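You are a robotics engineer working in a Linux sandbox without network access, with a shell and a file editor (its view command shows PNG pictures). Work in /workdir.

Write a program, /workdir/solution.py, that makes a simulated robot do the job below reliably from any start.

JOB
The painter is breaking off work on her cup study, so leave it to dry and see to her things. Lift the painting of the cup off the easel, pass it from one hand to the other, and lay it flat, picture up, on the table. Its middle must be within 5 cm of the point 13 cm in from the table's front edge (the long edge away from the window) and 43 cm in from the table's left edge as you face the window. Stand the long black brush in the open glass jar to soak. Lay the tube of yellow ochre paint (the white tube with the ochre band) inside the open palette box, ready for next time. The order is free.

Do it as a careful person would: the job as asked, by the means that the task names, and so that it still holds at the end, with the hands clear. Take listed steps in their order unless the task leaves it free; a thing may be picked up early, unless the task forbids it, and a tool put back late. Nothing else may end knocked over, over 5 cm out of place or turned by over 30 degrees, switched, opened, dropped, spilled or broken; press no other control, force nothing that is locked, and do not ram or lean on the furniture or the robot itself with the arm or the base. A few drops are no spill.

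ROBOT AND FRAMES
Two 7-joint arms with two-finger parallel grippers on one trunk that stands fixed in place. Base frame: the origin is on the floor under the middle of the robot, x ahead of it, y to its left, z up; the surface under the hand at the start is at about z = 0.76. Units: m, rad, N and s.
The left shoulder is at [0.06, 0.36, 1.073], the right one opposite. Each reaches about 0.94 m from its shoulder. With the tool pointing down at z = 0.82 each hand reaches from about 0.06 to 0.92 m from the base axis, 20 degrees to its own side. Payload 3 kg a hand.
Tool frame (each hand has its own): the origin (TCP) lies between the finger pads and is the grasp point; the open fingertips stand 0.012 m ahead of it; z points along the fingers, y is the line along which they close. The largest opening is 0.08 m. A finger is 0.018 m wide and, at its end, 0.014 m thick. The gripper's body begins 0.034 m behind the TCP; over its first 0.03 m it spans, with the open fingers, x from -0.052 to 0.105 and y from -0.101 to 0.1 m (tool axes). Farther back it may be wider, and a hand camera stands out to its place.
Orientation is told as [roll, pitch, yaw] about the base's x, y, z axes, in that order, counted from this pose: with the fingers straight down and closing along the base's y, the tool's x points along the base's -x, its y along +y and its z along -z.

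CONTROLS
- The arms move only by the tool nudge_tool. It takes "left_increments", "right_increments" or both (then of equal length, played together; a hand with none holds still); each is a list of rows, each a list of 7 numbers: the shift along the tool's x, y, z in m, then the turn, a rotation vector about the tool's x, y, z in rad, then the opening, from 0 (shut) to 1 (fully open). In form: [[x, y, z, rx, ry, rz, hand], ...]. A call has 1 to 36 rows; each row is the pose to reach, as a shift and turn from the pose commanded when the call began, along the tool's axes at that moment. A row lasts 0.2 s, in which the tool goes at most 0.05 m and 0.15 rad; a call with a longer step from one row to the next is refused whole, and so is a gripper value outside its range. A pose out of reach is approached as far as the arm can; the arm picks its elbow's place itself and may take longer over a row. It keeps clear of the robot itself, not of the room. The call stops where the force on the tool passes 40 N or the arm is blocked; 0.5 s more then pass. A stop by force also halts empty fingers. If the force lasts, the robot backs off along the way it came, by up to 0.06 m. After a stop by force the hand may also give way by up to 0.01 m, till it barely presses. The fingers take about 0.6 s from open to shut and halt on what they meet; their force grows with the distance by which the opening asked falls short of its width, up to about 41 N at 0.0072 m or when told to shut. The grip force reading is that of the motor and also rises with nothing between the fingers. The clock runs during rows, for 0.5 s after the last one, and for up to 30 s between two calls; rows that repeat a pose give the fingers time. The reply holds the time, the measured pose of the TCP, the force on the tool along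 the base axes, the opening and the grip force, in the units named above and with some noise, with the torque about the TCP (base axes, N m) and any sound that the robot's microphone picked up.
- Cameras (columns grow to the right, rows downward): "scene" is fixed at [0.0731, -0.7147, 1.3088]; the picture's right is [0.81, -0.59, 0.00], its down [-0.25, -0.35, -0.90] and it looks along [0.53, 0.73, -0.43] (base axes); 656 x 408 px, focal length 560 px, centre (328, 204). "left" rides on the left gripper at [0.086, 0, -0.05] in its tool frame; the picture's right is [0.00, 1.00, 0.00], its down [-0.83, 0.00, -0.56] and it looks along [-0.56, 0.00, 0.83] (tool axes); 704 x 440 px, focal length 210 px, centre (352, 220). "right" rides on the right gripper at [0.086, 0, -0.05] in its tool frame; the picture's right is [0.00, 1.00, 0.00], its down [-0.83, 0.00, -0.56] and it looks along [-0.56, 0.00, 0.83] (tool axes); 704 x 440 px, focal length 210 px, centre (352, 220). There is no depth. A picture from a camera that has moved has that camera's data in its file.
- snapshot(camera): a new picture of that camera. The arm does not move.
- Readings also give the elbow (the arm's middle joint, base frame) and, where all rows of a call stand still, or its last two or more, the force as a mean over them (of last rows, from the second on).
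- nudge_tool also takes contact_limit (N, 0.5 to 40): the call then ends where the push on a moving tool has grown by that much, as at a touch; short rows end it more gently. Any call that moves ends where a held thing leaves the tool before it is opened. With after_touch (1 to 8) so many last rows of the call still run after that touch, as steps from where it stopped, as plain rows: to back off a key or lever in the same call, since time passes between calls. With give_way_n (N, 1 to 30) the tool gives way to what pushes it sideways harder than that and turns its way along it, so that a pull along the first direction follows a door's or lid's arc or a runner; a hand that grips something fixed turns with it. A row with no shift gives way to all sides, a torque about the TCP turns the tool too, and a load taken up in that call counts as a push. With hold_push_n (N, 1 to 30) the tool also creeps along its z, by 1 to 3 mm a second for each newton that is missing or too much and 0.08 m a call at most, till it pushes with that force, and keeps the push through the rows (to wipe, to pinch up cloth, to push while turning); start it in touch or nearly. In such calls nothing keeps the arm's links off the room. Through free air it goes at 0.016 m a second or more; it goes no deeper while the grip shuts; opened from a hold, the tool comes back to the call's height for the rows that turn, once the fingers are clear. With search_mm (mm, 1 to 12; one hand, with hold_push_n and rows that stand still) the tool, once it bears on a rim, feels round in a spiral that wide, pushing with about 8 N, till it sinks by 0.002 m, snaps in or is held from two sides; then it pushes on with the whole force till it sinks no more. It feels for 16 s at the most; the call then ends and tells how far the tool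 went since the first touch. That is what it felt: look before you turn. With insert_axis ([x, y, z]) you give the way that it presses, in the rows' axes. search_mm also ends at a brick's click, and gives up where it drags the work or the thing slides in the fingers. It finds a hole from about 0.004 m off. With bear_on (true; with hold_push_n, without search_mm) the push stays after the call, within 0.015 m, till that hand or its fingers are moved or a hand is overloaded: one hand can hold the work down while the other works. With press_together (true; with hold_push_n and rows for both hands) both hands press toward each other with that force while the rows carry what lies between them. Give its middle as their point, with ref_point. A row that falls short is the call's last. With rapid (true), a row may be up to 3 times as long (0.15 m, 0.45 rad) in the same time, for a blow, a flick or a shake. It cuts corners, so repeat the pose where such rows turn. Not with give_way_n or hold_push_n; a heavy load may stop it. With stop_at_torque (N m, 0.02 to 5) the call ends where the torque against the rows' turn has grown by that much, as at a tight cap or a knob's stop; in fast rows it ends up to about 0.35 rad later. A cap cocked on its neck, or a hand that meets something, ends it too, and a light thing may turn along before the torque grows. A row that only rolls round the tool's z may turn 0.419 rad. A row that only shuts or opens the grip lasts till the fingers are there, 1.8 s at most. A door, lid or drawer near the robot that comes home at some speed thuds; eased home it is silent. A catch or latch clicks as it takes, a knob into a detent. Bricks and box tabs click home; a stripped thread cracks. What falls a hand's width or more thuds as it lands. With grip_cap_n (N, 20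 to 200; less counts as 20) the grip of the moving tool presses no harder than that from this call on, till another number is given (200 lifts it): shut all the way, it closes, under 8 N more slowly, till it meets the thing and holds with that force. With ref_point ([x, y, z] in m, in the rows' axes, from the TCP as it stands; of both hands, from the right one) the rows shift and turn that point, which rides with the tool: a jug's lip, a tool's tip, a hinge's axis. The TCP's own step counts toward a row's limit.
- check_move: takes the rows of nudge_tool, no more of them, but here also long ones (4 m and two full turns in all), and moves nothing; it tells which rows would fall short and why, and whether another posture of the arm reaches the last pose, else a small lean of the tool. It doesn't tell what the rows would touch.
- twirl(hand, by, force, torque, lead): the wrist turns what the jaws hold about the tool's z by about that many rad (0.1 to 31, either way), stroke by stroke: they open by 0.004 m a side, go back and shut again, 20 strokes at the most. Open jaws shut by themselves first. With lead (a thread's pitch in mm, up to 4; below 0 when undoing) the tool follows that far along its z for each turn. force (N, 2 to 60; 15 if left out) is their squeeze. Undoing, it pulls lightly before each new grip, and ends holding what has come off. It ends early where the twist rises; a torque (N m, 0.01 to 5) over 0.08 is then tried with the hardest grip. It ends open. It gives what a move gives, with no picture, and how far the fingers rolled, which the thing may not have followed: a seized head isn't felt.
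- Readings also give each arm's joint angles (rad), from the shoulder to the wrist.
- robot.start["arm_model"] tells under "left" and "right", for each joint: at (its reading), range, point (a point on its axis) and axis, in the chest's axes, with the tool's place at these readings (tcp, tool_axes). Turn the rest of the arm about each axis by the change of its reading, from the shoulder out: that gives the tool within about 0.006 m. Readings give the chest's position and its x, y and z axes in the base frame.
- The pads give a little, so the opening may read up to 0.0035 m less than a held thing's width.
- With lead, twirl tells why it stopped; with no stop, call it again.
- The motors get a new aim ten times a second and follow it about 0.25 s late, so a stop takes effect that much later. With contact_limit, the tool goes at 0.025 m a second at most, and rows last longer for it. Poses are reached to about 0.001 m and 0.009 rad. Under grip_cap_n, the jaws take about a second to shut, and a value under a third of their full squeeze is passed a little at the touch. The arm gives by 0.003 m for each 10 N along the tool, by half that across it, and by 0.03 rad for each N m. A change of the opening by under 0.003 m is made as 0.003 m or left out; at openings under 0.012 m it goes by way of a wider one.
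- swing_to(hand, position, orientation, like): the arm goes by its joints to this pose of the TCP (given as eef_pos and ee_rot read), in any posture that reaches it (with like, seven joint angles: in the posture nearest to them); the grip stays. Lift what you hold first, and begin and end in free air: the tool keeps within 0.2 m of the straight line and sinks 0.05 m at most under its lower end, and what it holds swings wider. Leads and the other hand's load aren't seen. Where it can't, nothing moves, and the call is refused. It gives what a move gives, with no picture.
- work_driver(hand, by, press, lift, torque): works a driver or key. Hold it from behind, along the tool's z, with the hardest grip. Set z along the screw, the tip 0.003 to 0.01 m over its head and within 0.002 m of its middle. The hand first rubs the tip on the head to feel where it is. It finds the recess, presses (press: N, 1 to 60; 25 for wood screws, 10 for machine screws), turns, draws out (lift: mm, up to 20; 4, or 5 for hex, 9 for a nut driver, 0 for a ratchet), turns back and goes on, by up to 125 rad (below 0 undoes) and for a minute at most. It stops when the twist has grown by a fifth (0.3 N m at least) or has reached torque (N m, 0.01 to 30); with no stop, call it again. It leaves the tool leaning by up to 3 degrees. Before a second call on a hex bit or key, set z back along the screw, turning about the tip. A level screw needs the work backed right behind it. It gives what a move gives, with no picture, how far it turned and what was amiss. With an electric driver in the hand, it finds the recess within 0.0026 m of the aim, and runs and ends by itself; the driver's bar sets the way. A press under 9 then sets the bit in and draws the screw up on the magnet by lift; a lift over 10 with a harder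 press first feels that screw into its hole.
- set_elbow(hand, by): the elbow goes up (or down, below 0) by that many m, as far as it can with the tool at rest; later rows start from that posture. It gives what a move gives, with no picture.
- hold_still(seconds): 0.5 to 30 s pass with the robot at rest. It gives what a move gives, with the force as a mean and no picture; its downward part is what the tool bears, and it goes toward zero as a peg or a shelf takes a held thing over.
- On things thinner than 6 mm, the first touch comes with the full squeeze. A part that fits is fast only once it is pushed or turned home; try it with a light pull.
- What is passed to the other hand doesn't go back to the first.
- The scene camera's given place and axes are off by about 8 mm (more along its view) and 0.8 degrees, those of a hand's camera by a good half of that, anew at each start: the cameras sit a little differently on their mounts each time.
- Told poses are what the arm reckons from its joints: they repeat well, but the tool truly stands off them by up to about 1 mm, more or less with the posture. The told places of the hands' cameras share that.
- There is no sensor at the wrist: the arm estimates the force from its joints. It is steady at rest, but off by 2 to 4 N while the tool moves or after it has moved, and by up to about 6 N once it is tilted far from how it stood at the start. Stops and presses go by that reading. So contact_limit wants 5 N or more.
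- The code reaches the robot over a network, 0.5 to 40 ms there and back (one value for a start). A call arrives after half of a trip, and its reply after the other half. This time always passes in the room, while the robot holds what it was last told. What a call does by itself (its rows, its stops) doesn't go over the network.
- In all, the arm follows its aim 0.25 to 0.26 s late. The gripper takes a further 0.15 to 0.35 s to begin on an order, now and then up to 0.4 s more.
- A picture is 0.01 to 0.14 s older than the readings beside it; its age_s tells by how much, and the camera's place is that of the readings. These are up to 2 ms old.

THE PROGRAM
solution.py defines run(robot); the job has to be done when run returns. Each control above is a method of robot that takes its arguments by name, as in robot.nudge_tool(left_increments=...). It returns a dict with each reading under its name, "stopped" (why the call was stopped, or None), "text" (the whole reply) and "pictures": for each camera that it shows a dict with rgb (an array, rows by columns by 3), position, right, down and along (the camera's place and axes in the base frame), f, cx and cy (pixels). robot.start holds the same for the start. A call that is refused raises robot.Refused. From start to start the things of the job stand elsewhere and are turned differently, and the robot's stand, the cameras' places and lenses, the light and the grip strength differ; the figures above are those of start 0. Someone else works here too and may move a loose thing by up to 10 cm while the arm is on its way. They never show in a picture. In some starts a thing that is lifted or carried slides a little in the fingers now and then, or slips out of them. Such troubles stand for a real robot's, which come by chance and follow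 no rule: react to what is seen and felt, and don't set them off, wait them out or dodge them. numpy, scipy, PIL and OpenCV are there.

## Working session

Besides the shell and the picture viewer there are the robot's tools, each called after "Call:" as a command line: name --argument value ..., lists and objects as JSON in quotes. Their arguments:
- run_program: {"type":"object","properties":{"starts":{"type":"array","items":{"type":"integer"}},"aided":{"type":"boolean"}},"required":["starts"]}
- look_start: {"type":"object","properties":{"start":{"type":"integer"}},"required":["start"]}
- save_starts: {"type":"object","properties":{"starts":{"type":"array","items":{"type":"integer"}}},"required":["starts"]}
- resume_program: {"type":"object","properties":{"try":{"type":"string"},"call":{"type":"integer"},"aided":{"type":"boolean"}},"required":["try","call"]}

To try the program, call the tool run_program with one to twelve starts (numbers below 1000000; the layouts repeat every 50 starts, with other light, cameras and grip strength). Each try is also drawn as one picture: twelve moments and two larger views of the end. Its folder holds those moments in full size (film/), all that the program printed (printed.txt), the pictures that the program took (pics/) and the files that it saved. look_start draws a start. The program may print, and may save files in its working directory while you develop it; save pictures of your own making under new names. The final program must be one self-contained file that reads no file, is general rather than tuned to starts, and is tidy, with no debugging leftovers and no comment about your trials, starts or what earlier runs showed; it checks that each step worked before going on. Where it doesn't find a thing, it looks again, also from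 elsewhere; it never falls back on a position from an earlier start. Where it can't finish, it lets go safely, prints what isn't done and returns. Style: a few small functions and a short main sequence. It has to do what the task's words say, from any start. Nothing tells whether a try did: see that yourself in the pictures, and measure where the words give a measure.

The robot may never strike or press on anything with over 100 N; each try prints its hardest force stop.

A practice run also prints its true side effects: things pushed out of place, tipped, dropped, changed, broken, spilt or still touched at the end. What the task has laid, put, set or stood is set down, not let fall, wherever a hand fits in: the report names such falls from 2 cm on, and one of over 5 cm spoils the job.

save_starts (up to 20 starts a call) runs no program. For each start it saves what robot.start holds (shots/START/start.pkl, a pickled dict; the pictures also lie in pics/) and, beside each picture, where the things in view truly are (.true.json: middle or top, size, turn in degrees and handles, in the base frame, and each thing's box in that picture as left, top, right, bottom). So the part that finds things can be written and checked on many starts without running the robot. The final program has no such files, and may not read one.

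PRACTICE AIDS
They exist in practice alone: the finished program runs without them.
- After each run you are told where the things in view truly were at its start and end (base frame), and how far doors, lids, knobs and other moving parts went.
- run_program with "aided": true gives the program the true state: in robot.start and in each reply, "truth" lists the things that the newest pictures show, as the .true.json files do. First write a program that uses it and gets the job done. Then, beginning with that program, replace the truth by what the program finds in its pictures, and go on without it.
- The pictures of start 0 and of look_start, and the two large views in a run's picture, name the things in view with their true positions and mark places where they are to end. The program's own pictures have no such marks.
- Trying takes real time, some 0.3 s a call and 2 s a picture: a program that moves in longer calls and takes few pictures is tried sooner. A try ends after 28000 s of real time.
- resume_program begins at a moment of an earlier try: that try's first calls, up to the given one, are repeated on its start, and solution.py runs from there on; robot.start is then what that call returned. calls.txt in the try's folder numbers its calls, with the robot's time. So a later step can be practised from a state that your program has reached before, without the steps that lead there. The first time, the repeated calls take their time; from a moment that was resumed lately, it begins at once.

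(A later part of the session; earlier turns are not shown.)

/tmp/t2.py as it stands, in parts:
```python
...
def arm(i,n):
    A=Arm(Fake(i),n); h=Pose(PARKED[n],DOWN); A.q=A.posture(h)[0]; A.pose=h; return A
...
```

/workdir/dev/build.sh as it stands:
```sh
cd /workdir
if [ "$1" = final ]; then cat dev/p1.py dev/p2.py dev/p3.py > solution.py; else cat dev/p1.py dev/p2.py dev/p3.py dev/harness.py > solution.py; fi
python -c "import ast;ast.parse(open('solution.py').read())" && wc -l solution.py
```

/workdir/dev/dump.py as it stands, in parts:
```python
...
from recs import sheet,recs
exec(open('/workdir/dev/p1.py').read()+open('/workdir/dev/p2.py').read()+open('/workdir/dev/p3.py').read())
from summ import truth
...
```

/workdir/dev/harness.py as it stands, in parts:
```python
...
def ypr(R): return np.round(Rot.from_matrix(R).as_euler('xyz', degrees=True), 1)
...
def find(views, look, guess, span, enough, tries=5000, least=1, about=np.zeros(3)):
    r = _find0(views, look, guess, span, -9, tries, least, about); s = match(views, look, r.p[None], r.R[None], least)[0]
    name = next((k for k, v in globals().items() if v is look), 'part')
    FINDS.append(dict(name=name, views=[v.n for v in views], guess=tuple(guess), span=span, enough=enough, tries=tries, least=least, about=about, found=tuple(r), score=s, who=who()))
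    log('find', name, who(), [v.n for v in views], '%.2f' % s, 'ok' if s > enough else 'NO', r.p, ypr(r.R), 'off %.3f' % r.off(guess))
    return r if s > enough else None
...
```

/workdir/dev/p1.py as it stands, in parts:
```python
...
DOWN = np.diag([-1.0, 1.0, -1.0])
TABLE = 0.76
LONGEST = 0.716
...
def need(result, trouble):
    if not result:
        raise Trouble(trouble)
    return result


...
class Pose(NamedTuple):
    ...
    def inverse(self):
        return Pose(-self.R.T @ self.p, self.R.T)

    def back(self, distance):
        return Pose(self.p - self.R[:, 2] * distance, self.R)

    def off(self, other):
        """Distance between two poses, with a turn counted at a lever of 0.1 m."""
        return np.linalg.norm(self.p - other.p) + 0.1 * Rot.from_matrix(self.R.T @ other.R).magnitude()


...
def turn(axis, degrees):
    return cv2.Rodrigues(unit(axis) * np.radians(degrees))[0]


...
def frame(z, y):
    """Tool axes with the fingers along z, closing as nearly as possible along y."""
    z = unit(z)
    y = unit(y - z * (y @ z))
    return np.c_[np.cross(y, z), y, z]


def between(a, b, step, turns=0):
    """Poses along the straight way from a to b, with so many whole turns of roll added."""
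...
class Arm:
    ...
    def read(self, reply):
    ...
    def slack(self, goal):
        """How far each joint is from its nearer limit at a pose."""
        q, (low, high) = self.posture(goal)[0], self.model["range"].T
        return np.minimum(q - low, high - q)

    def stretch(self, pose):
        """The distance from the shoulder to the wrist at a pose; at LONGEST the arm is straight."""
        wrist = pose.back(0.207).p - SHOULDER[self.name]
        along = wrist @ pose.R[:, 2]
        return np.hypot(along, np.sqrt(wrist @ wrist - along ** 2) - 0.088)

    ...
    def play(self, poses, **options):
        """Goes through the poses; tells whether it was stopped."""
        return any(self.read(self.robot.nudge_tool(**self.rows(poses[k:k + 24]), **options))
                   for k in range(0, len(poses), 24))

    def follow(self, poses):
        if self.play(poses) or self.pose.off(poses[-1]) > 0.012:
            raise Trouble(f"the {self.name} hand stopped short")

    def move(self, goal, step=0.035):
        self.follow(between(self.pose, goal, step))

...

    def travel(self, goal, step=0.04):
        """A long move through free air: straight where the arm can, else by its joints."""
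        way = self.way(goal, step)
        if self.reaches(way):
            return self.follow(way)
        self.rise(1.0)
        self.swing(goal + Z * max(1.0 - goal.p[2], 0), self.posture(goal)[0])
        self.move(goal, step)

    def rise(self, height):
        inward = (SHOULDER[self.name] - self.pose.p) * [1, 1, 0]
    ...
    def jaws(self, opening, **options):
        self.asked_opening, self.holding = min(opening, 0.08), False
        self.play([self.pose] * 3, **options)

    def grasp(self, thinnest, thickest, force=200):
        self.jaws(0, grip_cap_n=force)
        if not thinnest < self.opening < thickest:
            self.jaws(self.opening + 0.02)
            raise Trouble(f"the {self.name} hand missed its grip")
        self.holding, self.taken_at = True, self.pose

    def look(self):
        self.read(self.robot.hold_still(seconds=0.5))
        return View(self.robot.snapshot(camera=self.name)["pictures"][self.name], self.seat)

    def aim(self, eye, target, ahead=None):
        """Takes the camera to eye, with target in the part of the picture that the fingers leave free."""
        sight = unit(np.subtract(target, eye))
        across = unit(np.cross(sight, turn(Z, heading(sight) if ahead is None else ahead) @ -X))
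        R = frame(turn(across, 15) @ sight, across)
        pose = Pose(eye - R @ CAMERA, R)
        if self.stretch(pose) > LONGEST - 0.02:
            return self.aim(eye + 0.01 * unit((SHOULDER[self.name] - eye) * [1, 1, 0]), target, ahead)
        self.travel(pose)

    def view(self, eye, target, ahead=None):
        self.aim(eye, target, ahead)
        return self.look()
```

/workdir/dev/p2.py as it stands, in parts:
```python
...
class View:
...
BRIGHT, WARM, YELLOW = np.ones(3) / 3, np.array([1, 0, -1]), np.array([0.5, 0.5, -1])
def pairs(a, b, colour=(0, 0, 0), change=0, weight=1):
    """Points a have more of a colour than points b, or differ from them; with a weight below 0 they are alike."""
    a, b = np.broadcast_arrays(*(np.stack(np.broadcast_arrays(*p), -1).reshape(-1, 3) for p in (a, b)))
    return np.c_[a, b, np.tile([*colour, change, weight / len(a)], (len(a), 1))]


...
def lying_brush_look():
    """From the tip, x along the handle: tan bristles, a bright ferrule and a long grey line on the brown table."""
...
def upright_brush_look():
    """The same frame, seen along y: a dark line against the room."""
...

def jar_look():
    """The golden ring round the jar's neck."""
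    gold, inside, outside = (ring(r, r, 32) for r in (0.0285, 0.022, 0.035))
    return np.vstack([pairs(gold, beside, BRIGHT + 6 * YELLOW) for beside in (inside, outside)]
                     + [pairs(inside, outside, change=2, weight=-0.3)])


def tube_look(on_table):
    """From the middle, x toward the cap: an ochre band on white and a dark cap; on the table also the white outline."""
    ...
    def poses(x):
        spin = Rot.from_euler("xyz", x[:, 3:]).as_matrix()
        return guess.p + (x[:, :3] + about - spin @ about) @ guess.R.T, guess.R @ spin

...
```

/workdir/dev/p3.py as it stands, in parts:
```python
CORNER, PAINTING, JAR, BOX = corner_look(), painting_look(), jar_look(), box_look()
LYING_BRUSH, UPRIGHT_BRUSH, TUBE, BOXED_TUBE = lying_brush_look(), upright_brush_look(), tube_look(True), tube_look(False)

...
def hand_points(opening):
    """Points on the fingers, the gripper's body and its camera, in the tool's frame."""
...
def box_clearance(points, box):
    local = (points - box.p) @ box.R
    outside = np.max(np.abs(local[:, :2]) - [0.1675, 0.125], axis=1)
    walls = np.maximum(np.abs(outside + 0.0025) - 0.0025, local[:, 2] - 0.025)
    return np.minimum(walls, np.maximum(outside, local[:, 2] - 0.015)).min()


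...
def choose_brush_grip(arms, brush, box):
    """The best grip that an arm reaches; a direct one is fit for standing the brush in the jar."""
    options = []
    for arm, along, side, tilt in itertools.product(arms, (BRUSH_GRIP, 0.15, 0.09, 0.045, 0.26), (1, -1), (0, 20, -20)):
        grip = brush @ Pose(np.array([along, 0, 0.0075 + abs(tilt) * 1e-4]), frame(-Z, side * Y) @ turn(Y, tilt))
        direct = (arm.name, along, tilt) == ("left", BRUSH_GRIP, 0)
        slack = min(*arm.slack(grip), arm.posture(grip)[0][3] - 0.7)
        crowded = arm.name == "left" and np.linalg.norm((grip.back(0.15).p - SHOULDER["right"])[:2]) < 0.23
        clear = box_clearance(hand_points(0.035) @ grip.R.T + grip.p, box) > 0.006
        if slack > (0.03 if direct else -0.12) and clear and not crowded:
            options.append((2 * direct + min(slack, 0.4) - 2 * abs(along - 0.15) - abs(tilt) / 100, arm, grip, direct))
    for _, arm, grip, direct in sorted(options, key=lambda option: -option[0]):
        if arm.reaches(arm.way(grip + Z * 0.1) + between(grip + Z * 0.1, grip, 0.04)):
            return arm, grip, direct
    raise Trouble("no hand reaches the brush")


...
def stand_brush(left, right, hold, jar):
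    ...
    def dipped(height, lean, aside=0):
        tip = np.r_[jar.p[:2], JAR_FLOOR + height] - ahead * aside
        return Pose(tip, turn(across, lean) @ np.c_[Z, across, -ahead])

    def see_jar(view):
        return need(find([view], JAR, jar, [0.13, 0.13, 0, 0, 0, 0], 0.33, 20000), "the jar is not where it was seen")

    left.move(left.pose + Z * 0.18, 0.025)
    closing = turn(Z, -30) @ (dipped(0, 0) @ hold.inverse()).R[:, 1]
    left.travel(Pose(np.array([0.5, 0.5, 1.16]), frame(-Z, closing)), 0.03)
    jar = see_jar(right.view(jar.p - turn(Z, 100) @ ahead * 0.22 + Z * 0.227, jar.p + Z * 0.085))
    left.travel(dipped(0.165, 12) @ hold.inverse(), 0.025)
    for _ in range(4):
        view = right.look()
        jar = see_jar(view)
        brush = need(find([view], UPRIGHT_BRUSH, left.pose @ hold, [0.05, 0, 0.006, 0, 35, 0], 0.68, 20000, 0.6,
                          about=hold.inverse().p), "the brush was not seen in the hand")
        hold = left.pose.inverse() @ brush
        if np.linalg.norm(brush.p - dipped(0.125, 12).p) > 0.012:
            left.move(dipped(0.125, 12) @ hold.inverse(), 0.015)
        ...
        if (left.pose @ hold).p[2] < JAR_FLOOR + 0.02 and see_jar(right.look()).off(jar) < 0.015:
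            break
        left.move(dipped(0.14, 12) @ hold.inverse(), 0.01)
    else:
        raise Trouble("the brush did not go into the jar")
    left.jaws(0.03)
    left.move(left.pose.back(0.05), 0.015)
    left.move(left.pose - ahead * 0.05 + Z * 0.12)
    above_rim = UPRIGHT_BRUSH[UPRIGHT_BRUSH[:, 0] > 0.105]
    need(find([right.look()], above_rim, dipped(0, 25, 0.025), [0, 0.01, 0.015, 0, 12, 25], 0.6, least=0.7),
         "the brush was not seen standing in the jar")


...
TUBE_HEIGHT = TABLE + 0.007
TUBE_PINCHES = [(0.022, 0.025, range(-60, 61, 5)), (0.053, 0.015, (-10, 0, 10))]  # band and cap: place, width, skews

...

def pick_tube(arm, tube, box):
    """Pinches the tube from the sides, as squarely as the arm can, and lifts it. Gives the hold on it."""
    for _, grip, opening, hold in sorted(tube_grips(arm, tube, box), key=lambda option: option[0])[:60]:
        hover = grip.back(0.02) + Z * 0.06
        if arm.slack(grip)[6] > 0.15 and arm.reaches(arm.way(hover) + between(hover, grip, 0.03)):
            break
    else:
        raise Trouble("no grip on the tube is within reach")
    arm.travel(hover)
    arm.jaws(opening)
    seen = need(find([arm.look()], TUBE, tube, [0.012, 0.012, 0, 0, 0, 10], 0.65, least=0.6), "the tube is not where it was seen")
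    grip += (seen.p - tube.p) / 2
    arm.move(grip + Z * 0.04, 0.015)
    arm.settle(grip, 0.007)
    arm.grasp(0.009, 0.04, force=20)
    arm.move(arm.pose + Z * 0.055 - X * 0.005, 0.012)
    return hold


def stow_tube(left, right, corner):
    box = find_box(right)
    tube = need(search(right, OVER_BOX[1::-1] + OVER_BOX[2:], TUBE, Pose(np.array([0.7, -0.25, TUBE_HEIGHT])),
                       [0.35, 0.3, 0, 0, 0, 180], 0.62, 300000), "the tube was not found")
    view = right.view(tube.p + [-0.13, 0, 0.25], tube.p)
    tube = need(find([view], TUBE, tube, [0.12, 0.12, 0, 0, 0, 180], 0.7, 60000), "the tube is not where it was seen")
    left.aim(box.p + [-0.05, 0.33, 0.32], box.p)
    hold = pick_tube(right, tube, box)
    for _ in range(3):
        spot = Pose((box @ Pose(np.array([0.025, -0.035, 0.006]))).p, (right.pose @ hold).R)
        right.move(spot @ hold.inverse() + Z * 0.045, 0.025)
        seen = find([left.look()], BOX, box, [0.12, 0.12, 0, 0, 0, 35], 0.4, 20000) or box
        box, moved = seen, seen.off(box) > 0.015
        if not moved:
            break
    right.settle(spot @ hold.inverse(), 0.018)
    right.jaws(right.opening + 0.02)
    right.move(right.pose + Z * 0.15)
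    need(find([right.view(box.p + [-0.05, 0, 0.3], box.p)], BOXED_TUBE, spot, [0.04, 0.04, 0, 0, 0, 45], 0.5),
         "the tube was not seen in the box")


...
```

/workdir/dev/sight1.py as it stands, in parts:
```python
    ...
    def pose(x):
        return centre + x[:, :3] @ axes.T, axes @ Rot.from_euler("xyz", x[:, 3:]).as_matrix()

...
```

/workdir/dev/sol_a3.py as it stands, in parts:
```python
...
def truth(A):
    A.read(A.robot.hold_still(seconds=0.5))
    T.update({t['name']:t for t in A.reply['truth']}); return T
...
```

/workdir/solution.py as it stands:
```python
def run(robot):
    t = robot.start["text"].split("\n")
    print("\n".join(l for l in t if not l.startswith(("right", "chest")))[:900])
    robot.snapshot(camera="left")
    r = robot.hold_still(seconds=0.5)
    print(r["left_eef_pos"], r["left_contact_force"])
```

```bash
cd /workdir && cat > dev/ed.py <<'E'
def sub(f,a,b,n=1):
    f='/workdir/dev/%s.py'%f; s=open(f).read(); assert s.count(a)==n,(f,a,s.count(a))
    open(f,'w').write(s.replace(a,b))
E
python - <<'E'
exec(open('/workdir/dev/ed.py').read())
sub('p2','''def jar_look():''','''def standing_brush_look():
    """The same frame: the part of the handle that stands out of the jar, darker than what was there before."""
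    handle = np.linspace(0.08, 0.3, 30)
    return np.vstack([pairs((handle, 0, g), (handle, 0, 0), 2 * BRIGHT) for g in (0.008, -0.008)])


def jar_look():''')
sub('p3','''LYING_BRUSH, UPRIGHT_BRUSH, TUBE, BOXED_TUBE = lying_brush_look(), upright_brush_look(), tube_look(True), tube_look(False)''',
'''LYING_BRUSH, UPRIGHT_BRUSH, STANDING_BRUSH = lying_brush_look(), upright_brush_look(), standing_brush_look()
TUBE, BOXED_TUBE = tube_look(True), tube_look(False)''')
sub('p3','''    jar = see_jar(right.view(jar.p - turn(Z, 100) @ ahead * 0.22 + Z * 0.227, jar.p + Z * 0.085))
''','''    before = right.view(jar.p - turn(Z, 100) @ ahead * 0.22 + Z * 0.227, jar.p + Z * 0.085)
    jar = see_jar(before)
''')
sub('p3','''    above_rim = UPRIGHT_BRUSH[UPRIGHT_BRUSH[:, 0] > 0.105]
    need(find([right.look()], above_rim, dipped(0, 25, 0.025), [0, 0.01, 0.015, 0, 12, 25], 0.6, least=0.7),
''','''    change = right.look()
    change.tone -= before.tone
    need(find([change], STANDING_BRUSH, dipped(0, 25, 0.025), [0.01, 0, 0.02, 0, 25, 0], 0.3, least=0.7),
''')
sub('p3','0.0075 + abs(tilt) * 1e-4','0.0085 + abs(tilt) * 1e-4')
sub('p1','''        self.play([self.pose] * 3, **options)
''','''        return self.play([self.pose] * 3, **options)
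''')
sub('p1','''        self.jaws(0, grip_cap_n=force)
''','''        if self.jaws(0, grip_cap_n=force):
            self.play([self.pose.back(0.001)] * 3)
''')
sub('p1','''    def follow(self, poses):
        if self.play(poses) or self.pose.off(poses[-1]) > 0.012:''','''    def follow(self, poses, within=0.012):
        if self.play(poses) or self.pose.off(poses[-1]) > within:''')
sub('p1','def travel(self, goal, step=0.04):','def travel(self, goal, step=0.04, within=0.012):')
sub('p1','return self.follow(way)','return self.follow(way, within)')
sub('p1','''        self.move(goal, step)

''','''        self.follow(between(self.pose, goal, step), within)

''')
sub('p1','''        self.travel(pose)
''','''        self.travel(pose, within=0.1)
''')
s=open('/workdir/dev/p3.py').read()
i=s.index('TUBE_PINCHES ='); j=s.index('def pick_tube')
s=s[:i]+'''TUBE_BAND, TUBE_CAP = (0.022, 0.025), (0.053, 0.015)  # how far from the middle, how wide


def tube_grips(arm, tube, box):
    """Pinches of the tube that keep the hand off the table and the box, each with a cost, its opening and its hold."""
    pinches = [(*TUBE_BAND, skew, 0) for skew in range(-55, 56, 5)] + [(*TUBE_CAP, 0, aside) for aside in (0, 0.005, -0.005)]
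    for (along, width, skew, aside), tilt, lean, side in itertools.product(pinches, range(-45, 46, 5), range(-15, 16, 5), (1, -1)):
        pinched = tube @ Pose(np.array([along - abs(skew) * 2e-4, aside, 0.004]), turn(Z, skew))
        R = tube.R @ turn(X, lean) @ turn(Z, skew) @ frame(-Z, side * Y) @ turn(Y, tilt)
        opening = min((width + 0.018 * abs(np.sin(np.radians(skew)))) / np.cos(np.radians(skew)) + 0.011, 0.08)
        grip, points = Pose(pinched.p, R).back(0.007), hand_points(opening) @ R.T
        grip += Z * max(TABLE + 0.002 - grip.p[2] - points[:, 2].min(), 0)
        overreach, clearance = arm.stretch(grip) - LONGEST, box_clearance(points + grip.p, box)
        if R[2, 0] > -0.27 and grip.p[2] < TABLE + 0.024 and overreach < 0.003 and clearance > -0.002:
            cost = abs(skew) / 60 + abs(tilt) / 80 + abs(lean) / 30 + along * 40 + abs(aside) * 50
            cost += max(0.007 - clearance, 0) * 300 + max(overreach + 0.008, 0) * 60
            yield cost, grip, opening, grip.inverse() @ pinched @ Pose(np.array([-along, 0, -0.004]))


'''+s[j:]
open('/workdir/dev/p3.py','w').write(s)
sub('p3','between(hover, grip, 0.03))','between(hover, grip.back(0.004), 0.03))')
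sub('p3','0.62, 300000','0.6, 300000')
E
sh dev/build.sh; cat > /tmp/t3.py <<'E'
exec(open('/tmp/t2.py').read().split("if __name__=='__main__':\n  L")[0])
for i,dx,dyaw in ((0,0,0),(1,0,0),(10,0,0),(29,0,0),(19,0,0),(19,.002,3),(19,.002,-3),(27,0,0),(27,-.003,-4.5)):
    T=truth(i); 
    R=arm(i,'right'); pc=T['cup painting']['centre']; b=T['palette box']
    tube=Pose(np.array([pc[0]+.082+dx,pc[1]-.399,.767]),turn(Z,-90+dyaw)); box=Pose(np.array([*b['centre'][:2],.77]),turn(Z,b['yaw']))
    t=time.time(); G=sorted(tube_grips(R,tube,box),key=lambda o:o[0])
    for c,g,o,h in G[:60]:
        if R.slack(g)[6]>.15: print(i,len(G),'cost %.2f open %.3f'%(c,o),g.p-tube.p,ypr(g.R@DOWN),'st %.3f cl %.3f'%(R.stretch(g),box_clearance(hand_points(o)@g.R.T+g.p,box)),'%.1fs'%(time.time()-t)); break
    else: print(i,len(G),'none')
E
python /tmp/t3.py
```

```text
874 solution.py
0 346 cost 2.21 open 0.071 [-0.003 -0.015  0.01 ] [   0.   40. -140.] st 0.683 cl 0.010 1.4s
1 502 cost 2.08 open 0.080 [-0.002 -0.01   0.011] [  0.  20. 145.] st 0.709 cl 0.008 1.2s
10 460 cost 2.15 open 0.059 [-0.002 -0.017  0.013] [  -4.5   31.7 -132.5] st 0.706 cl 0.008 1.2s
29 387 cost 2.52 open 0.036 [-0.002 -0.022  0.015] [ 15.   0. -90.] st 0.711 cl 0.004 1.2s
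19 10 cost 3.18 open 0.080 [-0.005 -0.014  0.015] [   8.5   47.9 -139.1] st 0.713 cl 0.006 1.1s
19 4 cost 3.22 open 0.080 [-0.004 -0.008  0.016] [ -9.5  52.8 140.8] st 0.717 cl 0.019 1.1s
19 11 cost 2.87 open 0.080 [-0.006 -0.014  0.016] [   9.5   52.8 -140.8] st 0.711 cl 0.010 1.1s
27 308 cost 2.37 open 0.026 [ 0.005 -0.053  0.011] [  0.   0. -90.] st 0.663 cl 0.008 1.1s
27 139 cost 4.41 open 0.026 [ 0.001 -0.053  0.011] [  0.    0.  -94.5] st 0.656 cl 0.000 1.1s
```

Call:
run_program --starts '[1869,1927,1979,2000,2057,2109,2161,2212]'

```text
start 1869: the program ran to its end; ended at 410 s after 298 calls; force stops 0; side effects: none; picture: runs/025_start1869/film.png
truly, at the start (base frame, m): cup painting middle [0.868, 0.123, 0.86], turned -74.0 degrees; table front edge top [0.48, -0.15, 0.76], turned -90.0 degrees; long black flat brush middle [0.37, -0.37, 0.764], turned 85.0 degrees; wash jar top [0.73, 0.33, 0.764], turned -90.0 degrees; tube of yellow ochre paint middle [0.95, -0.277, 0.767], turned -90.0 degrees; palette top [0.683, -0.197, 0.764], turned 180.0 degrees; blob of yellow paint middle [0.561, -0.266, 0.773], slid to -0.0 (shut 0.0, open 0.002); blob of yellow ochre paint middle [0.621, -0.259, 0.773], slid to -0.0 (shut 0.0, open 0.002); palette box middle [0.683, -0.197, 0.777], turned 180.0 degrees; blob of white paint middle [0.705, -0.287, 0.775], slid to -0.0 (shut 0.0, open 0.002); blob of crimson paint middle [0.713, -0.269, 0.772], slid to -0.0 (shut 0.0, open 0.002); blob of orange paint middle [0.74, -0.278, 0.776], slid to -0.0 (shut 0.0, open 0.002); eraser middle [0.635, 0.3, 0.766], turned -80.0 degrees; television remote middle [0.719, -0.021, 0.77], turned -90.0 degrees; blob of violet paint middle [0.782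, -0.289, 0.774], slid to -0.0 (shut 0.0, open 0.002); brush wash jar middle [0.73, 0.33, 0.806], turned -90.0 degrees
truly, at the end (base frame, m): cup painting middle [0.482, 0.248, 0.762], turned -90.0 degrees; table front edge top [0.48, -0.15, 0.76], turned -90.0 degrees; long black flat brush middle [0.752, 0.292, 0.897], turned 121.0 degrees; wash jar top [0.73, 0.33, 0.764], turned -90.0 degrees; tube of yellow ochre paint middle [0.95, -0.277, 0.767], turned -90.0 degrees; palette top [0.683, -0.197, 0.764], turned 180.0 degrees; varnish spray button middle [0.635, 0.635, 0.917], slid to -0.0 (shut 0.0, open 0.003); can of picture varnish middle [0.635, 0.635, 0.834], turned -90.0 degrees; eraser middle [0.635, 0.3, 0.766], turned -80.0 degrees; brush wash jar middle [0.73, 0.33, 0.806], turned -90.0 degrees
truly, parts that move: blob of yellow paint slides from 0 (shut) to 2 (open) mm: -0 at the start, -0 to -0 on the way, -0 at the end; blob of yellow ochre paint slides from 0 (shut) to 2 (open) mm: -0 at the start, -0 to -0 on the way, -0 at the end; blob of white paint slides from 0 (shut) to 2 (open) mm: -0 at the start, -0 to -0 on the way, -0 at the end; blob of crimson paint slides from 0 (shut) to 2 (open) mm: -0 at the start, -0 to -0 on the way, -0 at the end; blob of orange paint slides from 0 (shut) to 2 (open) mm: -0 at the start, -0 to -0 on the way, -0 at the end; blob of violet paint slides from 0 (shut) to 2 (open) mm: -0 at the start, -0 to -0 on the way, -0 at the end; varnish spray button slides from 0 (shut) to 3 (open) mm: -0 at the start, -0 to -0 on the way, -0 at the end; blob of brown paint slides from 0 (shut) to 2 (open) mm: -0 at the start, -0 to -0 on the way, -0 at the end
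T stow_tube the tube was not found
T stow_tube the tube was not found
T stow_tube the tube was not found
Not done: laying the tube in the palette box (the tube was not found)

start 1927: the program ran to its end; ended at 327 s after 234 calls; force stops 0; side effects: none; picture: runs/025_start1927/film.png
truly, at the start (base frame, m): cup painting middle [0.718, 0.073, 0.86], turned -74.0 degrees; table front edge top [0.33, -0.2, 0.76], turned -90.0 degrees; long black flat brush middle [0.276, -0.334, 0.764], turned 128.0 degrees; wash jar top [0.562, 0.238, 0.764], turned -178.0 degrees; tube of yellow ochre paint middle [0.8, -0.327, 0.767], turned -90.0 degrees; palette top [0.645, -0.295, 0.764], turned -90.0 degrees; varnish spray button middle [0.485, 0.585, 0.917], slid to -0.0 (shut 0.0, open 0.003); can of picture varnish middle [0.485, 0.585, 0.834], turned -90.0 degrees; palette box middle [0.645, -0.295, 0.778], turned -90.0 degrees; red round brush middle [0.623, -0.504, 0.763], turned -1.0 degrees; blob of yellow ochre paint middle [0.707, -0.357, 0.774], slid to -0.0 (shut 0.0, open 0.002); blob of yellow paint middle [0.714, -0.417, 0.773], slid to -0.0 (shut 0.0, open 0.002); wide green brush middle [0.611, -0.544, 0.767], turned -3.0 degrees; blob of crimson paint middle [0.717, -0.266, 0.772], slid to -0.0 (shut 0.0, open 0.002); blank canvas panel middle [0.625, 0.44, 0.762], turned -88.0 degrees; blob of white paint middle [0.735, -0.273, 0.775], slid to -0.0 (shut 0.0, open 0.002)
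truly, at the end (base frame, m): cup painting middle [0.33, 0.199, 0.762], turned -90.0 degrees; table front edge top [0.33, -0.2, 0.76], turned -90.0 degrees; long black flat brush middle [0.587, 0.203, 0.898], turned 124.0 degrees; wash jar top [0.562, 0.238, 0.764], turned -178.0 degrees; tube of yellow ochre paint middle [0.611, -0.32, 0.777], turned -94.0 degrees; palette top [0.642, -0.294, 0.764], turned -91.0 degrees; can of picture varnish middle [0.485, 0.585, 0.834], turned -90.0 degrees; work lamp head middle [0.696, -0.653, 1.246], turned to -35.0 degrees (shut -35.0, open 0.0); eraser middle [0.485, 0.25, 0.766], turned -80.0 degrees; brush wash jar middle [0.562, 0.238, 0.806], turned -178.0 degrees; blank canvas panel middle [0.625, 0.44, 0.762], turned -88.0 degrees; steel oil dipper middle [0.635, -0.625, 0.773], turned -90.0 degrees; wide green brush middle [0.611, -0.544, 0.767], turned -3.0 degrees; red round brush middle [0.623, -0.504, 0.763], turned -1.0 degrees; tube box lid middle [0.585, -0.85, 0.805], turned to -0.0 degrees (shut 0.0, open 105.0)
truly, parts that move: varnish spray button slides from 0 (shut) to 3 (open) mm: -0 at the start, -0 to -0 on the way, -0 at the end; blob of yellow ochre paint slides from 0 (shut) to 2 (open) mm: -0 at the start, -0 to -0 on the way, -0 at the end; blob of yellow paint slides from 0 (shut) to 2 (open) mm: -0 at the start, -0 to -0 on the way, -0 at the end; blob of crimson paint slides from 0 (shut) to 2 (open) mm: -0 at the start, -0 to -0 on the way, -0 at the end; blob of white paint slides from 0 (shut) to 2 (open) mm: -0 at the start, -0 to -0 on the way, -0 at the end; blob of brown paint slides from 0 (shut) to 2 (open) mm: -0 at the start, -0 to -0 on the way, -0 at the end; work lamp head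 turns from -35 (shut) to 0 (open) degrees: -35 at the start, -35 to -35 on the way, -35 at the end; tube box lid turns from 0 (shut) to 105 (open) degrees: -0 at the start, -0 to -0 on the way, -0 at the end

start 1979: the program ran to its end; ended at 324 s after 233 calls; force stops 0; side effects: none; picture: runs/025_start1979/film.png
truly, at the start (base frame, m): cup painting middle [0.818, 0.122, 0.86], turned -74.0 degrees; table front edge top [0.43, -0.15, 0.76], turned -90.0 degrees; long black flat brush middle [0.395, -0.195, 0.764], turned -112.0 degrees; wash jar top [0.574, 0.39, 0.764], turned -171.0 degrees; tube of yellow ochre paint middle [0.9, -0.277, 0.767], turned -90.0 degrees; palette top [0.682, -0.23, 0.764], turned -6.0 degrees; blob of brown paint middle [0.548, -0.204, 0.773], slid to -0.0 (shut 0.0, open 0.002); blob of blue paint middle [0.553, -0.154, 0.774], slid to -0.0 (shut 0.0, open 0.002); brush wash jar middle [0.574, 0.39, 0.806], turned -171.0 degrees; eraser middle [0.585, 0.3, 0.766], turned -80.0 degrees; blob of violet paint middle [0.593, -0.128, 0.774], slid to -0.0 (shut 0.0, open 0.002); blob of orange paint middle [0.634, -0.143, 0.776], slid to -0.0 (shut 0.0, open 0.002); blob of crimson paint middle [0.66, -0.155, 0.772], slid to -0.0 (shut 0.0, open 0.002); palette box middle [0.682, -0.23, 0.778], turned -6.0 degrees; table easel middle [0.824, 0.125, 0.842], turned -74.0 degrees; black paint rag middle [0.692, 0.107, 0.766], its own corners [[0.597, 0.234, 0.761], [0.63, -0.001, 0.762], [0.795, -0.005, 0.761], [0.755, 0.195, 0.77]], 71% lying open
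truly, at the end (base frame, m): cup painting middle [0.432, 0.253, 0.762], turned -90.0 degrees; table front edge top [0.43, -0.15, 0.76], turned -90.0 degrees; long black flat brush middle [0.604, 0.358, 0.897], turned 134.0 degrees; wash jar top [0.574, 0.39, 0.764], turned -171.0 degrees; tube of yellow ochre paint middle [0.707, -0.267, 0.777], turned -93.0 degrees; palette top [0.682, -0.23, 0.764], turned -6.0 degrees; varnish spray button middle [0.585, 0.635, 0.917], slid to -0.0 (shut 0.0, open 0.003); brush wash jar middle [0.574, 0.39, 0.806], turned -171.0 degrees; can of picture varnish middle [0.585, 0.635, 0.834], turned -90.0 degrees
truly, parts that move: blob of brown paint slides from 0 (shut) to 2 (open) mm: -0 at the start, -0 to -0 on the way, -0 at the end; blob of blue paint slides from 0 (shut) to 2 (open) mm: -0 at the start, -0 to -0 on the way, -0 at the end; blob of violet paint slides from 0 (shut) to 2 (open) mm: -0 at the start, -0 to -0 on the way, -0 at the end; blob of orange paint slides from 0 (shut) to 2 (open) mm: -0 at the start, -0 to -0 on the way, -0 at the end; blob of crimson paint slides from 0 (shut) to 2 (open) mm: -0 at the start, -0 to -0 on the way, -0 at the end; varnish spray button slides from 0 (shut) to 3 (open) mm: -0 at the start, -0 to -0 on the way, -0 at the end; blob of white paint slides from 0 (shut) to 2 (open) mm: -0 at the start, -0 to -0 on the way, -0 at the end; remote number nine key slides from 0 (shut) to 1 (open) mm: -0 at the start, -0 to -0 on the way, -0 at the end

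start 2000: the program ran to its end; ended at 330 s after 233 calls; force stops 1, the hardest at 46 N; side effects: none; picture: runs/025_start2000/film.png
truly, at the start (base frame, m): cup painting middle [0.818, 0.172, 0.86], turned -74.0 degrees; table front edge top [0.43, -0.1, 0.76], turned -90.0 degrees; long black flat brush middle [0.419, -0.026, 0.764], turned 75.0 degrees; wash jar top [0.572, 0.508, 0.764], turned -127.0 degrees; tube of yellow ochre paint middle [0.9, -0.227, 0.767], turned -90.0 degrees; palette top [0.668, -0.198, 0.764], turned 101.0 degrees; blob of white paint middle [0.584, -0.237, 0.775], slid to -0.0 (shut 0.0, open 0.002); blob of yellow ochre paint middle [0.595, -0.15, 0.773], slid to -0.0 (shut 0.0, open 0.002); blob of crimson paint middle [0.603, -0.241, 0.772], slid to -0.0 (shut 0.0, open 0.002); blob of orange paint middle [0.599, -0.27, 0.776], slid to -0.0 (shut 0.0, open 0.002); blob of yellow paint middle [0.576, -0.092, 0.773], slid to -0.0 (shut 0.0, open 0.002); eraser middle [0.585, 0.35, 0.766], turned -80.0 degrees; blob of violet paint middle [0.597, -0.313, 0.774], slid to -0.0 (shut 0.0, open 0.002); palette box middle [0.668, -0.198, 0.777], turned 101.0 degrees; blob of blue paint middle [0.633, -0.343, 0.774], slid to -0.0 (shut 0.0, open 0.002); brush wash jar middle [0.572, 0.508, 0.806], turned -127.0 degrees
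truly, at the end (base frame, m): cup painting middle [0.431, 0.292, 0.762], turned -90.0 degrees; table front edge top [0.43, -0.1, 0.76], turned -90.0 degrees; long black flat brush middle [0.61, 0.486, 0.897], turned 151.0 degrees; wash jar top [0.572, 0.508, 0.764], turned -127.0 degrees; tube of yellow ochre paint middle [0.701, -0.164, 0.777], turned -125.0 degrees; palette top [0.668, -0.198, 0.764], turned 101.0 degrees; brush wash jar middle [0.572, 0.508, 0.806], turned -127.0 degrees; eraser middle [0.585, 0.35, 0.766], turned -80.0 degrees; can of picture varnish middle [0.585, 0.685, 0.834], turned -90.0 degrees
truly, parts that move: blob of white paint slides from 0 (shut) to 2 (open) mm: -0 at the start, -0 to -0 on the way, -0 at the end; blob of yellow ochre paint slides from 0 (shut) to 2 (open) mm: -0 at the start, -0 to -0 on the way, -0 at the end; blob of crimson paint slides from 0 (shut) to 2 (open) mm: -0 at the start, -0 to -0 on the way, -0 at the end; blob of orange paint slides from 0 (shut) to 2 (open) mm: -0 at the start, -0 to -0 on the way, -0 at the end; blob of yellow paint slides from 0 (shut) to 2 (open) mm: -0 at the start, -0 to -0 on the way, -0 at the end; blob of violet paint slides from 0 (shut) to 2 (open) mm: -0 at the start, -0 to -0 on the way, -0 at the end; blob of blue paint slides from 0 (shut) to 2 (open) mm: -0 at the start, -0 to -0 on the way, -0 at the end; varnish spray button slides from 0 (shut) to 3 (open) mm: -0 at the start, -0 to -0 on the way, -0 at the end
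The left hand could not be cleared: it found no way there; nothing moved

start 2057: the program ran to its end; ended at 416 s after 300 calls; force stops 0; side effects: lamp head was changed; picture: runs/025_start2057/film.png
truly, at the start (base frame, m): cup painting middle [0.768, 0.122, 0.86], turned -74.0 degrees; table front edge top [0.38, -0.15, 0.76], turned -90.0 degrees; long black flat brush middle [0.378, -0.163, 0.764], turned -59.0 degrees; wash jar top [0.63, 0.33, 0.764], turned -90.0 degrees; tube of yellow ochre paint middle [0.85, -0.277, 0.767], turned -90.0 degrees; palette top [0.674, -0.249, 0.764], turned -94.0 degrees; brush wash jar middle [0.63, 0.33, 0.806], turned -90.0 degrees; black paint rag middle [0.642, 0.107, 0.766], its own corners [[0.547, 0.234, 0.761], [0.58, -0.001, 0.762], [0.745, -0.005, 0.761], [0.705, 0.195, 0.77]], 71% lying open; table easel middle [0.774, 0.125, 0.842], turned -74.0 degrees; eraser middle [0.535, 0.3, 0.766], turned -80.0 degrees; remote number one key middle [0.6, -0.008, 0.78], slid to -0.0 (shut 0.0, open 0.001); remote number four key middle [0.585, -0.008, 0.78], slid to -0.0 (shut 0.0, open 0.001); remote number seven key middle [0.57, -0.008, 0.78], slid to -0.0 (shut 0.0, open 0.001); remote volume down key middle [0.635, -0.01, 0.78], slid to -0.0 (shut 0.0, open 0.001); remote volume up key middle [0.644, -0.01, 0.78], slid to -0.0 (shut 0.0, open 0.001); remote back key middle [0.655, -0.009, 0.78], slid to -0.0 (shut 0.0, open 0.001)
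truly, at the end (base frame, m): cup painting middle [0.383, 0.25, 0.762], turned -90.0 degrees; table front edge top [0.38, -0.15, 0.76], turned -90.0 degrees; long black flat brush middle [0.656, 0.294, 0.897], turned 128.0 degrees; wash jar top [0.63, 0.33, 0.764], turned -90.0 degrees; tube of yellow ochre paint middle [0.639, -0.27, 0.777], turned -90.0 degrees; palette top [0.674, -0.249, 0.764], turned -94.0 degrees; eraser middle [0.535, 0.3, 0.766], turned -80.0 degrees; brush wash jar middle [0.63, 0.33, 0.806], turned -90.0 degrees; work lamp head middle [0.727, -0.647, 1.276], turned to -7.5 degrees (shut -35.0, open 0.0); blank canvas panel middle [0.675, 0.49, 0.762], turned -88.0 degrees; tube box lid middle [0.634, -0.8, 0.805], turned to -0.0 degrees (shut 0.0, open 105.0)
truly, parts that move: remote number one key slides from 0 (shut) to 1 (open) mm: -0 at the start, -0 to -0 on the way, -0 at the end; remote number four key slides from 0 (shut) to 1 (open) mm: -0 at the start, -0 to -0 on the way, -0 at the end; remote number seven key slides from 0 (shut) to 1 (open) mm: -0 at the start, -0 to -0 on the way, -0 at the end; remote volume down key slides from 0 (shut) to 1 (open) mm: -0 at the start, -0 to -0 on the way, -0 at the end; remote volume up key slides from 0 (shut) to 1 (open) mm: -0 at the start, -0 to -0 on the way, -0 at the end; remote back key slides from 0 (shut) to 1 (open) mm: -0 at the start, -0 to -0 on the way, -0 at the end; remote number nine key slides from 0 (shut) to 1 (open) mm: -0 at the start, -0 to -0 on the way, -0 at the end; remote number zero key slides from 0 (shut) to 1 (open) mm: -0 at the start, -0 to -0 on the way, -0 at the end
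T stow_tube the tube is not where it was seen
T stow_tube the right hand stopped short

start 2109: the program ran to its end; ended at 324 s after 235 calls; force stops 1, the hardest at 44 N; side effects: none; picture: runs/025_start2109/film.png
truly, at the start (base frame, m): cup painting middle [0.768, 0.122, 0.86], turned -74.0 degrees; table front edge top [0.38, -0.15, 0.76], turned -90.0 degrees; long black flat brush middle [0.325, -0.093, 0.764], turned -86.0 degrees; wash jar top [0.515, 0.514, 0.764], turned -118.0 degrees; tube of yellow ochre paint middle [0.85, -0.277, 0.767], turned -90.0 degrees; palette top [0.645, -0.213, 0.764], turned -91.0 degrees; palette box middle [0.645, -0.213, 0.777], turned -91.0 degrees; blob of yellow ochre paint middle [0.706, -0.275, 0.773], slid to -0.0 (shut 0.0, open 0.002); blob of crimson paint middle [0.717, -0.184, 0.772], slid to -0.0 (shut 0.0, open 0.002); blob of white paint middle [0.735, -0.192, 0.775], slid to -0.0 (shut 0.0, open 0.002); blob of orange paint middle [0.726, -0.157, 0.776], slid to -0.0 (shut 0.0, open 0.002); eraser middle [0.535, 0.3, 0.766], turned -80.0 degrees; blob of yellow paint middle [0.713, -0.336, 0.773], slid to -0.0 (shut 0.0, open 0.002); blob of violet paint middle [0.738, -0.115, 0.774], slid to -0.0 (shut 0.0, open 0.002); blob of brown paint middle [0.659, -0.077, 0.773], slid to -0.0 (shut 0.0, open 0.002); blob of blue paint middle [0.708, -0.078, 0.774], slid to -0.0 (shut 0.0, open 0.002)
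truly, at the end (base frame, m): cup painting middle [0.384, 0.248, 0.762], turned -90.0 degrees; table front edge top [0.38, -0.15, 0.76], turned -90.0 degrees; tube of yellow ochre paint middle [0.612, -0.237, 0.777], turned -90.0 degrees; palette top [0.645, -0.213, 0.764], turned -91.0 degrees; eraser middle [0.535, 0.3, 0.766], turned -80.0 degrees; work lamp head middle [0.746, -0.603, 1.246], turned to -35.0 degrees (shut -35.0, open 0.0); blank canvas panel middle [0.675, 0.49, 0.762], turned -88.0 degrees
truly, parts that move: blob of yellow ochre paint slides from 0 (shut) to 2 (open) mm: -0 at the start, -0 to -0 on the way, -0 at the end; blob of crimson paint slides from 0 (shut) to 2 (open) mm: -0 at the start, -0 to -0 on the way, -0 at the end; blob of white paint slides from 0 (shut) to 2 (open) mm: -0 at the start, -0 to -0 on the way, -0 at the end; blob of orange paint slides from 0 (shut) to 2 (open) mm: -0 at the start, -0 to -0 on the way, -0 at the end; blob of yellow paint slides from 0 (shut) to 2 (open) mm: -0 at the start, -0 to -0 on the way, -0 at the end; blob of violet paint slides from 0 (shut) to 2 (open) mm: -0 at the start, -0 to -0 on the way, -0 at the end; blob of brown paint slides from 0 (shut) to 2 (open) mm: -0 at the start, -0 to -0 on the way, -0 at the end; blob of blue paint slides from 0 (shut) to 2 (open) mm: -0 at the start, -0 to -0 on the way, -0 at the end
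The left hand could not be cleared: it found no way there; nothing moved

start 2161: the program ran to its end; ended at 329 s after 232 calls; force stops 0; side effects: none; picture: runs/025_start2161/film.png
truly, at the start (base frame, m): cup painting middle [0.818, 0.073, 0.86], turned -74.0 degrees; table front edge top [0.43, -0.2, 0.76], turned -90.0 degrees; long black flat brush middle [0.413, -0.267, 0.764], turned 99.0 degrees; wash jar top [0.737, 0.268, 0.764], turned 94.0 degrees; tube of yellow ochre paint middle [0.9, -0.327, 0.767], turned -90.0 degrees; palette top [0.672, -0.288, 0.764], turned -93.0 degrees; varnish spray button middle [0.585, 0.585, 0.917], slid to -0.0 (shut 0.0, open 0.003); can of picture varnish middle [0.585, 0.585, 0.834], turned -90.0 degrees; palette box middle [0.672, -0.288, 0.777], turned -93.0 degrees; blob of yellow ochre paint middle [0.732, -0.352, 0.773], slid to -0.0 (shut 0.0, open 0.002); blob of yellow paint middle [0.736, -0.413, 0.773], slid to -0.0 (shut 0.0, open 0.002); blob of crimson paint middle [0.745, -0.262, 0.772], slid to -0.0 (shut 0.0, open 0.002); blob of white paint middle [0.763, -0.27, 0.775], slid to -0.0 (shut 0.0, open 0.002); blob of brown paint middle [0.691, -0.153, 0.773], slid to -0.0 (shut 0.0, open 0.002); blob of orange paint middle [0.756, -0.235, 0.776], slid to -0.0 (shut 0.0, open 0.002); red round brush middle [0.723, -0.504, 0.763], turned -1.0 degrees
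truly, at the end (base frame, m): cup painting middle [0.432, 0.2, 0.762], turned -90.0 degrees; table front edge top [0.43, -0.2, 0.76], turned -90.0 degrees; long black flat brush middle [0.76, 0.23, 0.897], turned 120.0 degrees; wash jar top [0.737, 0.268, 0.764], turned 94.0 degrees; tube of yellow ochre paint middle [0.645, -0.318, 0.777], turned -45.0 degrees; palette top [0.672, -0.288, 0.764], turned -93.0 degrees; varnish spray button middle [0.585, 0.585, 0.917], slid to -0.0 (shut 0.0, open 0.003); can of picture varnish middle [0.585, 0.585, 0.834], turned -90.0 degrees; eraser middle [0.585, 0.25, 0.766], turned -80.0 degrees
truly, parts that move: varnish spray button slides from 0 (shut) to 3 (open) mm: -0 at the start, -0 to -0 on the way, -0 at the end; blob of yellow ochre paint slides from 0 (shut) to 2 (open) mm: -0 at the start, -0 to -0 on the way, -0 at the end; blob of yellow paint slides from 0 (shut) to 2 (open) mm: -0 at the start, -0 to -0 on the way, -0 at the end; blob of crimson paint slides from 0 (shut) to 2 (open) mm: -0 at the start, -0 to -0 on the way, -0 at the end; blob of white paint slides from 0 (shut) to 2 (open) mm: -0 at the start, -0 to -0 on the way, -0 at the end; blob of brown paint slides from 0 (shut) to 2 (open) mm: -0 at the start, -0 to -0 on the way, -0 at the end; blob of orange paint slides from 0 (shut) to 2 (open) mm: -0 at the start, -0 to -0 on the way, -0 at the end; blob of blue paint slides from 0 (shut) to 2 (open) mm: -0 at the start, -0 to -0 on the way, -0 at the end

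start 2212: the program ran to its end; ended at 321 s after 232 calls; force stops 0; side effects: none; picture: runs/025_start2212/film.png
truly, at the start (base frame, m): cup painting middle [0.768, 0.123, 0.86], turned -74.0 degrees; table front edge top [0.38, -0.15, 0.76], turned -90.0 degrees; long black flat brush middle [0.368, -0.157, 0.764], turned -140.0 degrees; wash jar top [0.676, 0.325, 0.764], turned 96.0 degrees; tube of yellow ochre paint middle [0.85, -0.277, 0.767], turned -90.0 degrees; palette top [0.645, -0.213, 0.764], turned -91.0 degrees; palette box middle [0.645, -0.213, 0.777], turned -91.0 degrees; blob of yellow ochre paint middle [0.706, -0.275, 0.773], slid to -0.0 (shut 0.0, open 0.002); blob of crimson paint middle [0.717, -0.184, 0.772], slid to -0.0 (shut 0.0, open 0.002); blob of white paint middle [0.735, -0.191, 0.775], slid to -0.0 (shut 0.0, open 0.002); blob of orange paint middle [0.726, -0.157, 0.776], slid to -0.0 (shut 0.0, open 0.002); blob of yellow paint middle [0.713, -0.335, 0.773], slid to -0.0 (shut 0.0, open 0.002); blob of brown paint middle [0.659, -0.077, 0.773], slid to -0.0 (shut 0.0, open 0.002); blob of violet paint middle [0.738, -0.114, 0.774], slid to -0.0 (shut 0.0, open 0.002); eraser middle [0.535, 0.3, 0.766], turned -80.0 degrees; blob of blue paint middle [0.708, -0.078, 0.774], slid to -0.0 (shut 0.0, open 0.002)
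truly, at the end (base frame, m): cup painting middle [0.382, 0.246, 0.762], turned -90.0 degrees; table front edge top [0.38, -0.15, 0.76], turned -90.0 degrees; long black flat brush middle [0.706, 0.293, 0.897], turned 133.0 degrees; wash jar top [0.676, 0.325, 0.764], turned 96.0 degrees; tube of yellow ochre paint middle [0.61, -0.238, 0.777], turned -90.0 degrees; palette top [0.645, -0.213, 0.764], turned -91.0 degrees; eraser middle [0.535, 0.3, 0.766], turned -80.0 degrees; work lamp head middle [0.746, -0.603, 1.246], turned to -35.0 degrees (shut -35.0, open 0.0); brush wash jar middle [0.676, 0.325, 0.806], turned 96.0 degrees; blank canvas panel middle [0.675, 0.49, 0.762], turned -88.0 degrees
truly, parts that move: blob of yellow ochre paint slides from 0 (shut) to 2 (open) mm: -0 at the start, -0 to -0 on the way, -0 at the end; blob of crimson paint slides from 0 (shut) to 2 (open) mm: -0 at the start, -0 to -0 on the way, -0 at the end; blob of white paint slides from 0 (shut) to 2 (open) mm: -0 at the start, -0 to -0 on the way, -0 at the end; blob of orange paint slides from 0 (shut) to 2 (open) mm: -0 at the start, -0 to -0 on the way, -0 at the end; blob of yellow paint slides from 0 (shut) to 2 (open) mm: -0 at the start, -0 to -0 on the way, -0 at the end; blob of brown paint slides from 0 (shut) to 2 (open) mm: -0 at the start, -0 to -0 on the way, -0 at the end; blob of violet paint slides from 0 (shut) to 2 (open) mm: -0 at the start, -0 to -0 on the way, -0 at the end; blob of blue paint slides from 0 (shut) to 2 (open) mm: -0 at the start, -0 to -0 on the way, -0 at the end
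```

```bash
cd /workdir; echo 1869; grep -E "find TUBE" runs/025_start1869/log.txt | head -4 | cut -c1-140; echo 2057; sed -n '/== stow/,$p' runs/025_start2057/log.txt | cut -c1-175 | head -24; for s in 2000 2109; do echo $s; grep -B2 -A2 "passed its" runs/025_start$s/log.txt | cut -c1-190; done
```

```text
1869
 320.5 find TUBE stow_tube:753 [37, 38] 0.50 NO [ 0.875 -0.536  0.767] [  0.    0.  -86.4] off 0.486
 327.3 find TUBE stow_tube:753 [38, 39] 0.50 NO [ 0.871 -0.536  0.767] [  0.   0. -95.] off 0.499
 335.1 find TUBE stow_tube:753 [39, 40] 0.56 NO [ 0.948 -0.276  0.767] [  0.    0.  -86.9] off 0.401
 356.2 find TUBE stow_tube:753 [43, 44] 0.50 NO [ 0.874 -0.536  0.767] [  0.    0.  -87.2] off 0.487
2057
 272.3 == stow_tube
 278.6 find BOX find_box:564 [30, 31] 0.74 ok [ 0.674 -0.249  0.77 ] [  0.    0.  -94.1] off 0.238
 284.6 find TUBE stow_tube:753 [32, 33] 0.59 NO [ 0.778 -0.538  0.767] [  0.    0.  -85.6] off 0.448
 290.9 find TUBE stow_tube:753 [33, 34] 0.51 NO [ 0.777 -0.537  0.767] [  0.    0.  -84.6] off 0.445
 298.9 find TUBE stow_tube:753 [34, 35] 0.73 ok [ 0.85  -0.275  0.767] [  0.    0.  -87.1] off 0.304
 305.1 find TUBE stow_tube:756 [36] 0.80 ok [ 0.85  -0.274  0.767] [  0.    0.  -87.9] off 0.002
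 315.9 find TUBE pick_tube:742 [37] 0.65 NO [ 0.851 -0.275  0.767] [  0.    0.  -85.2] off 0.006
 315.9 TROUBLE the tube is not where it was seen
 329.4 == stow_tube
 336.4 find BOX find_box:564 [38, 39] 0.74 ok [ 0.674 -0.249  0.77 ] [  0.    0.  -94.2] off 0.239
 343.9 find TUBE stow_tube:753 [40, 41] 0.61 ok [ 0.778 -0.539  0.767] [  0.    0.  -86.8] off 0.451
 349.2   STOP right stow_tube:755 stopped in row 11 (right hand): the arm was blocked; the commanded pos [ 0.739 -0.53   0.992] o 0.0798
 349.2 TROUBLE the right hand stopped short
 357.1 == stow_tube
 364.1 find BOX find_box:564 [42, 43] 0.74 ok [ 0.674 -0.249  0.77 ] [  0.    0.  -94.1] off 0.238
 370.9 find TUBE stow_tube:753 [44, 45] 0.67 ok [ 0.845 -0.276  0.767] [  0.    0.  -97.5] off 0.318
 376.5 find TUBE stow_tube:756 [46] 0.80 ok [ 0.849 -0.277  0.767] [  0.    0.  -90.2] off 0.016
 387.4 find TUBE pick_tube:742 [47] 0.77 ok [ 0.851 -0.276  0.767] [  0.    0.  -84.6] off 0.012
 390.9   feel r pick_tube:745 False [ 0.851 -0.299  0.778] o 0.0363 q [ 0.13  1.28 -0.1   0.77  0.11  1.11  1.61]
 392.6   grasp r pick_tube:746 None [ 0.85  -0.299  0.778] o 0.026 q [ 0.13  1.26 -0.1   0.8   0.11  1.08  1.61]
 397.6 find BOX stow_tube:762 [48] 0.71 ok [ 0.674 -0.25   0.77 ] [  0.    0.  -94.2] off 0.002
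 400.4   feel r stow_tube:766 False [ 0.638 -0.292  0.788] o 0.026 q [ 0.22  0.57 -0.1   2.08  0.1   0.5   1.62]
 408.1 find BOXED_TUBE stow_tube:769 [49] 0.78 ok [ 0.632 -0.266  0.776] [ -0.1  -0.3 -83.5] off 0.018
2000
 249.9 find JAR stand_brush:679 [28] 0.60 ok [0.571 0.507 0.837] [0. 0. 0.] off 0.001
 256.4 find STANDING_BRUSH stand_brush:689 [29] 0.87 ok [0.545 0.524 0.759] [ -0.  -61.7 -34. ] off 0.014
 259.6   STOP left park:207 stopped in row 12 (right hand): the force on the tool passed its limit [0.424 0.464 1.107] o 0.0295
 264.0 == stow_tube
 270.2 find BOX find_box:564 [30, 31] 0.76 ok [ 0.668 -0.199  0.77 ] [  0.   0. 101.] off 0.261
2109
 245.8 find JAR stand_brush:679 [28] 0.62 ok [0.515 0.515 0.837] [0. 0. 0.] off 0.001
 251.5 find STANDING_BRUSH stand_brush:689 [29] 0.75 ok [0.491 0.53  0.759] [  0.  -61.6 -31.3] off 0.012
 256.6   STOP left park:207 stopped in row 22 (left hand): the force on the tool passed its limit  [0.432 0.473 1.109] o 0.0304
 261.6 == stow_tube
 269.2 find BOX find_box:564 [30, 31] 0.71 ok [ 0.647 -0.214  0.77 ] [  0.    0.  -90.9] off 0.218
```

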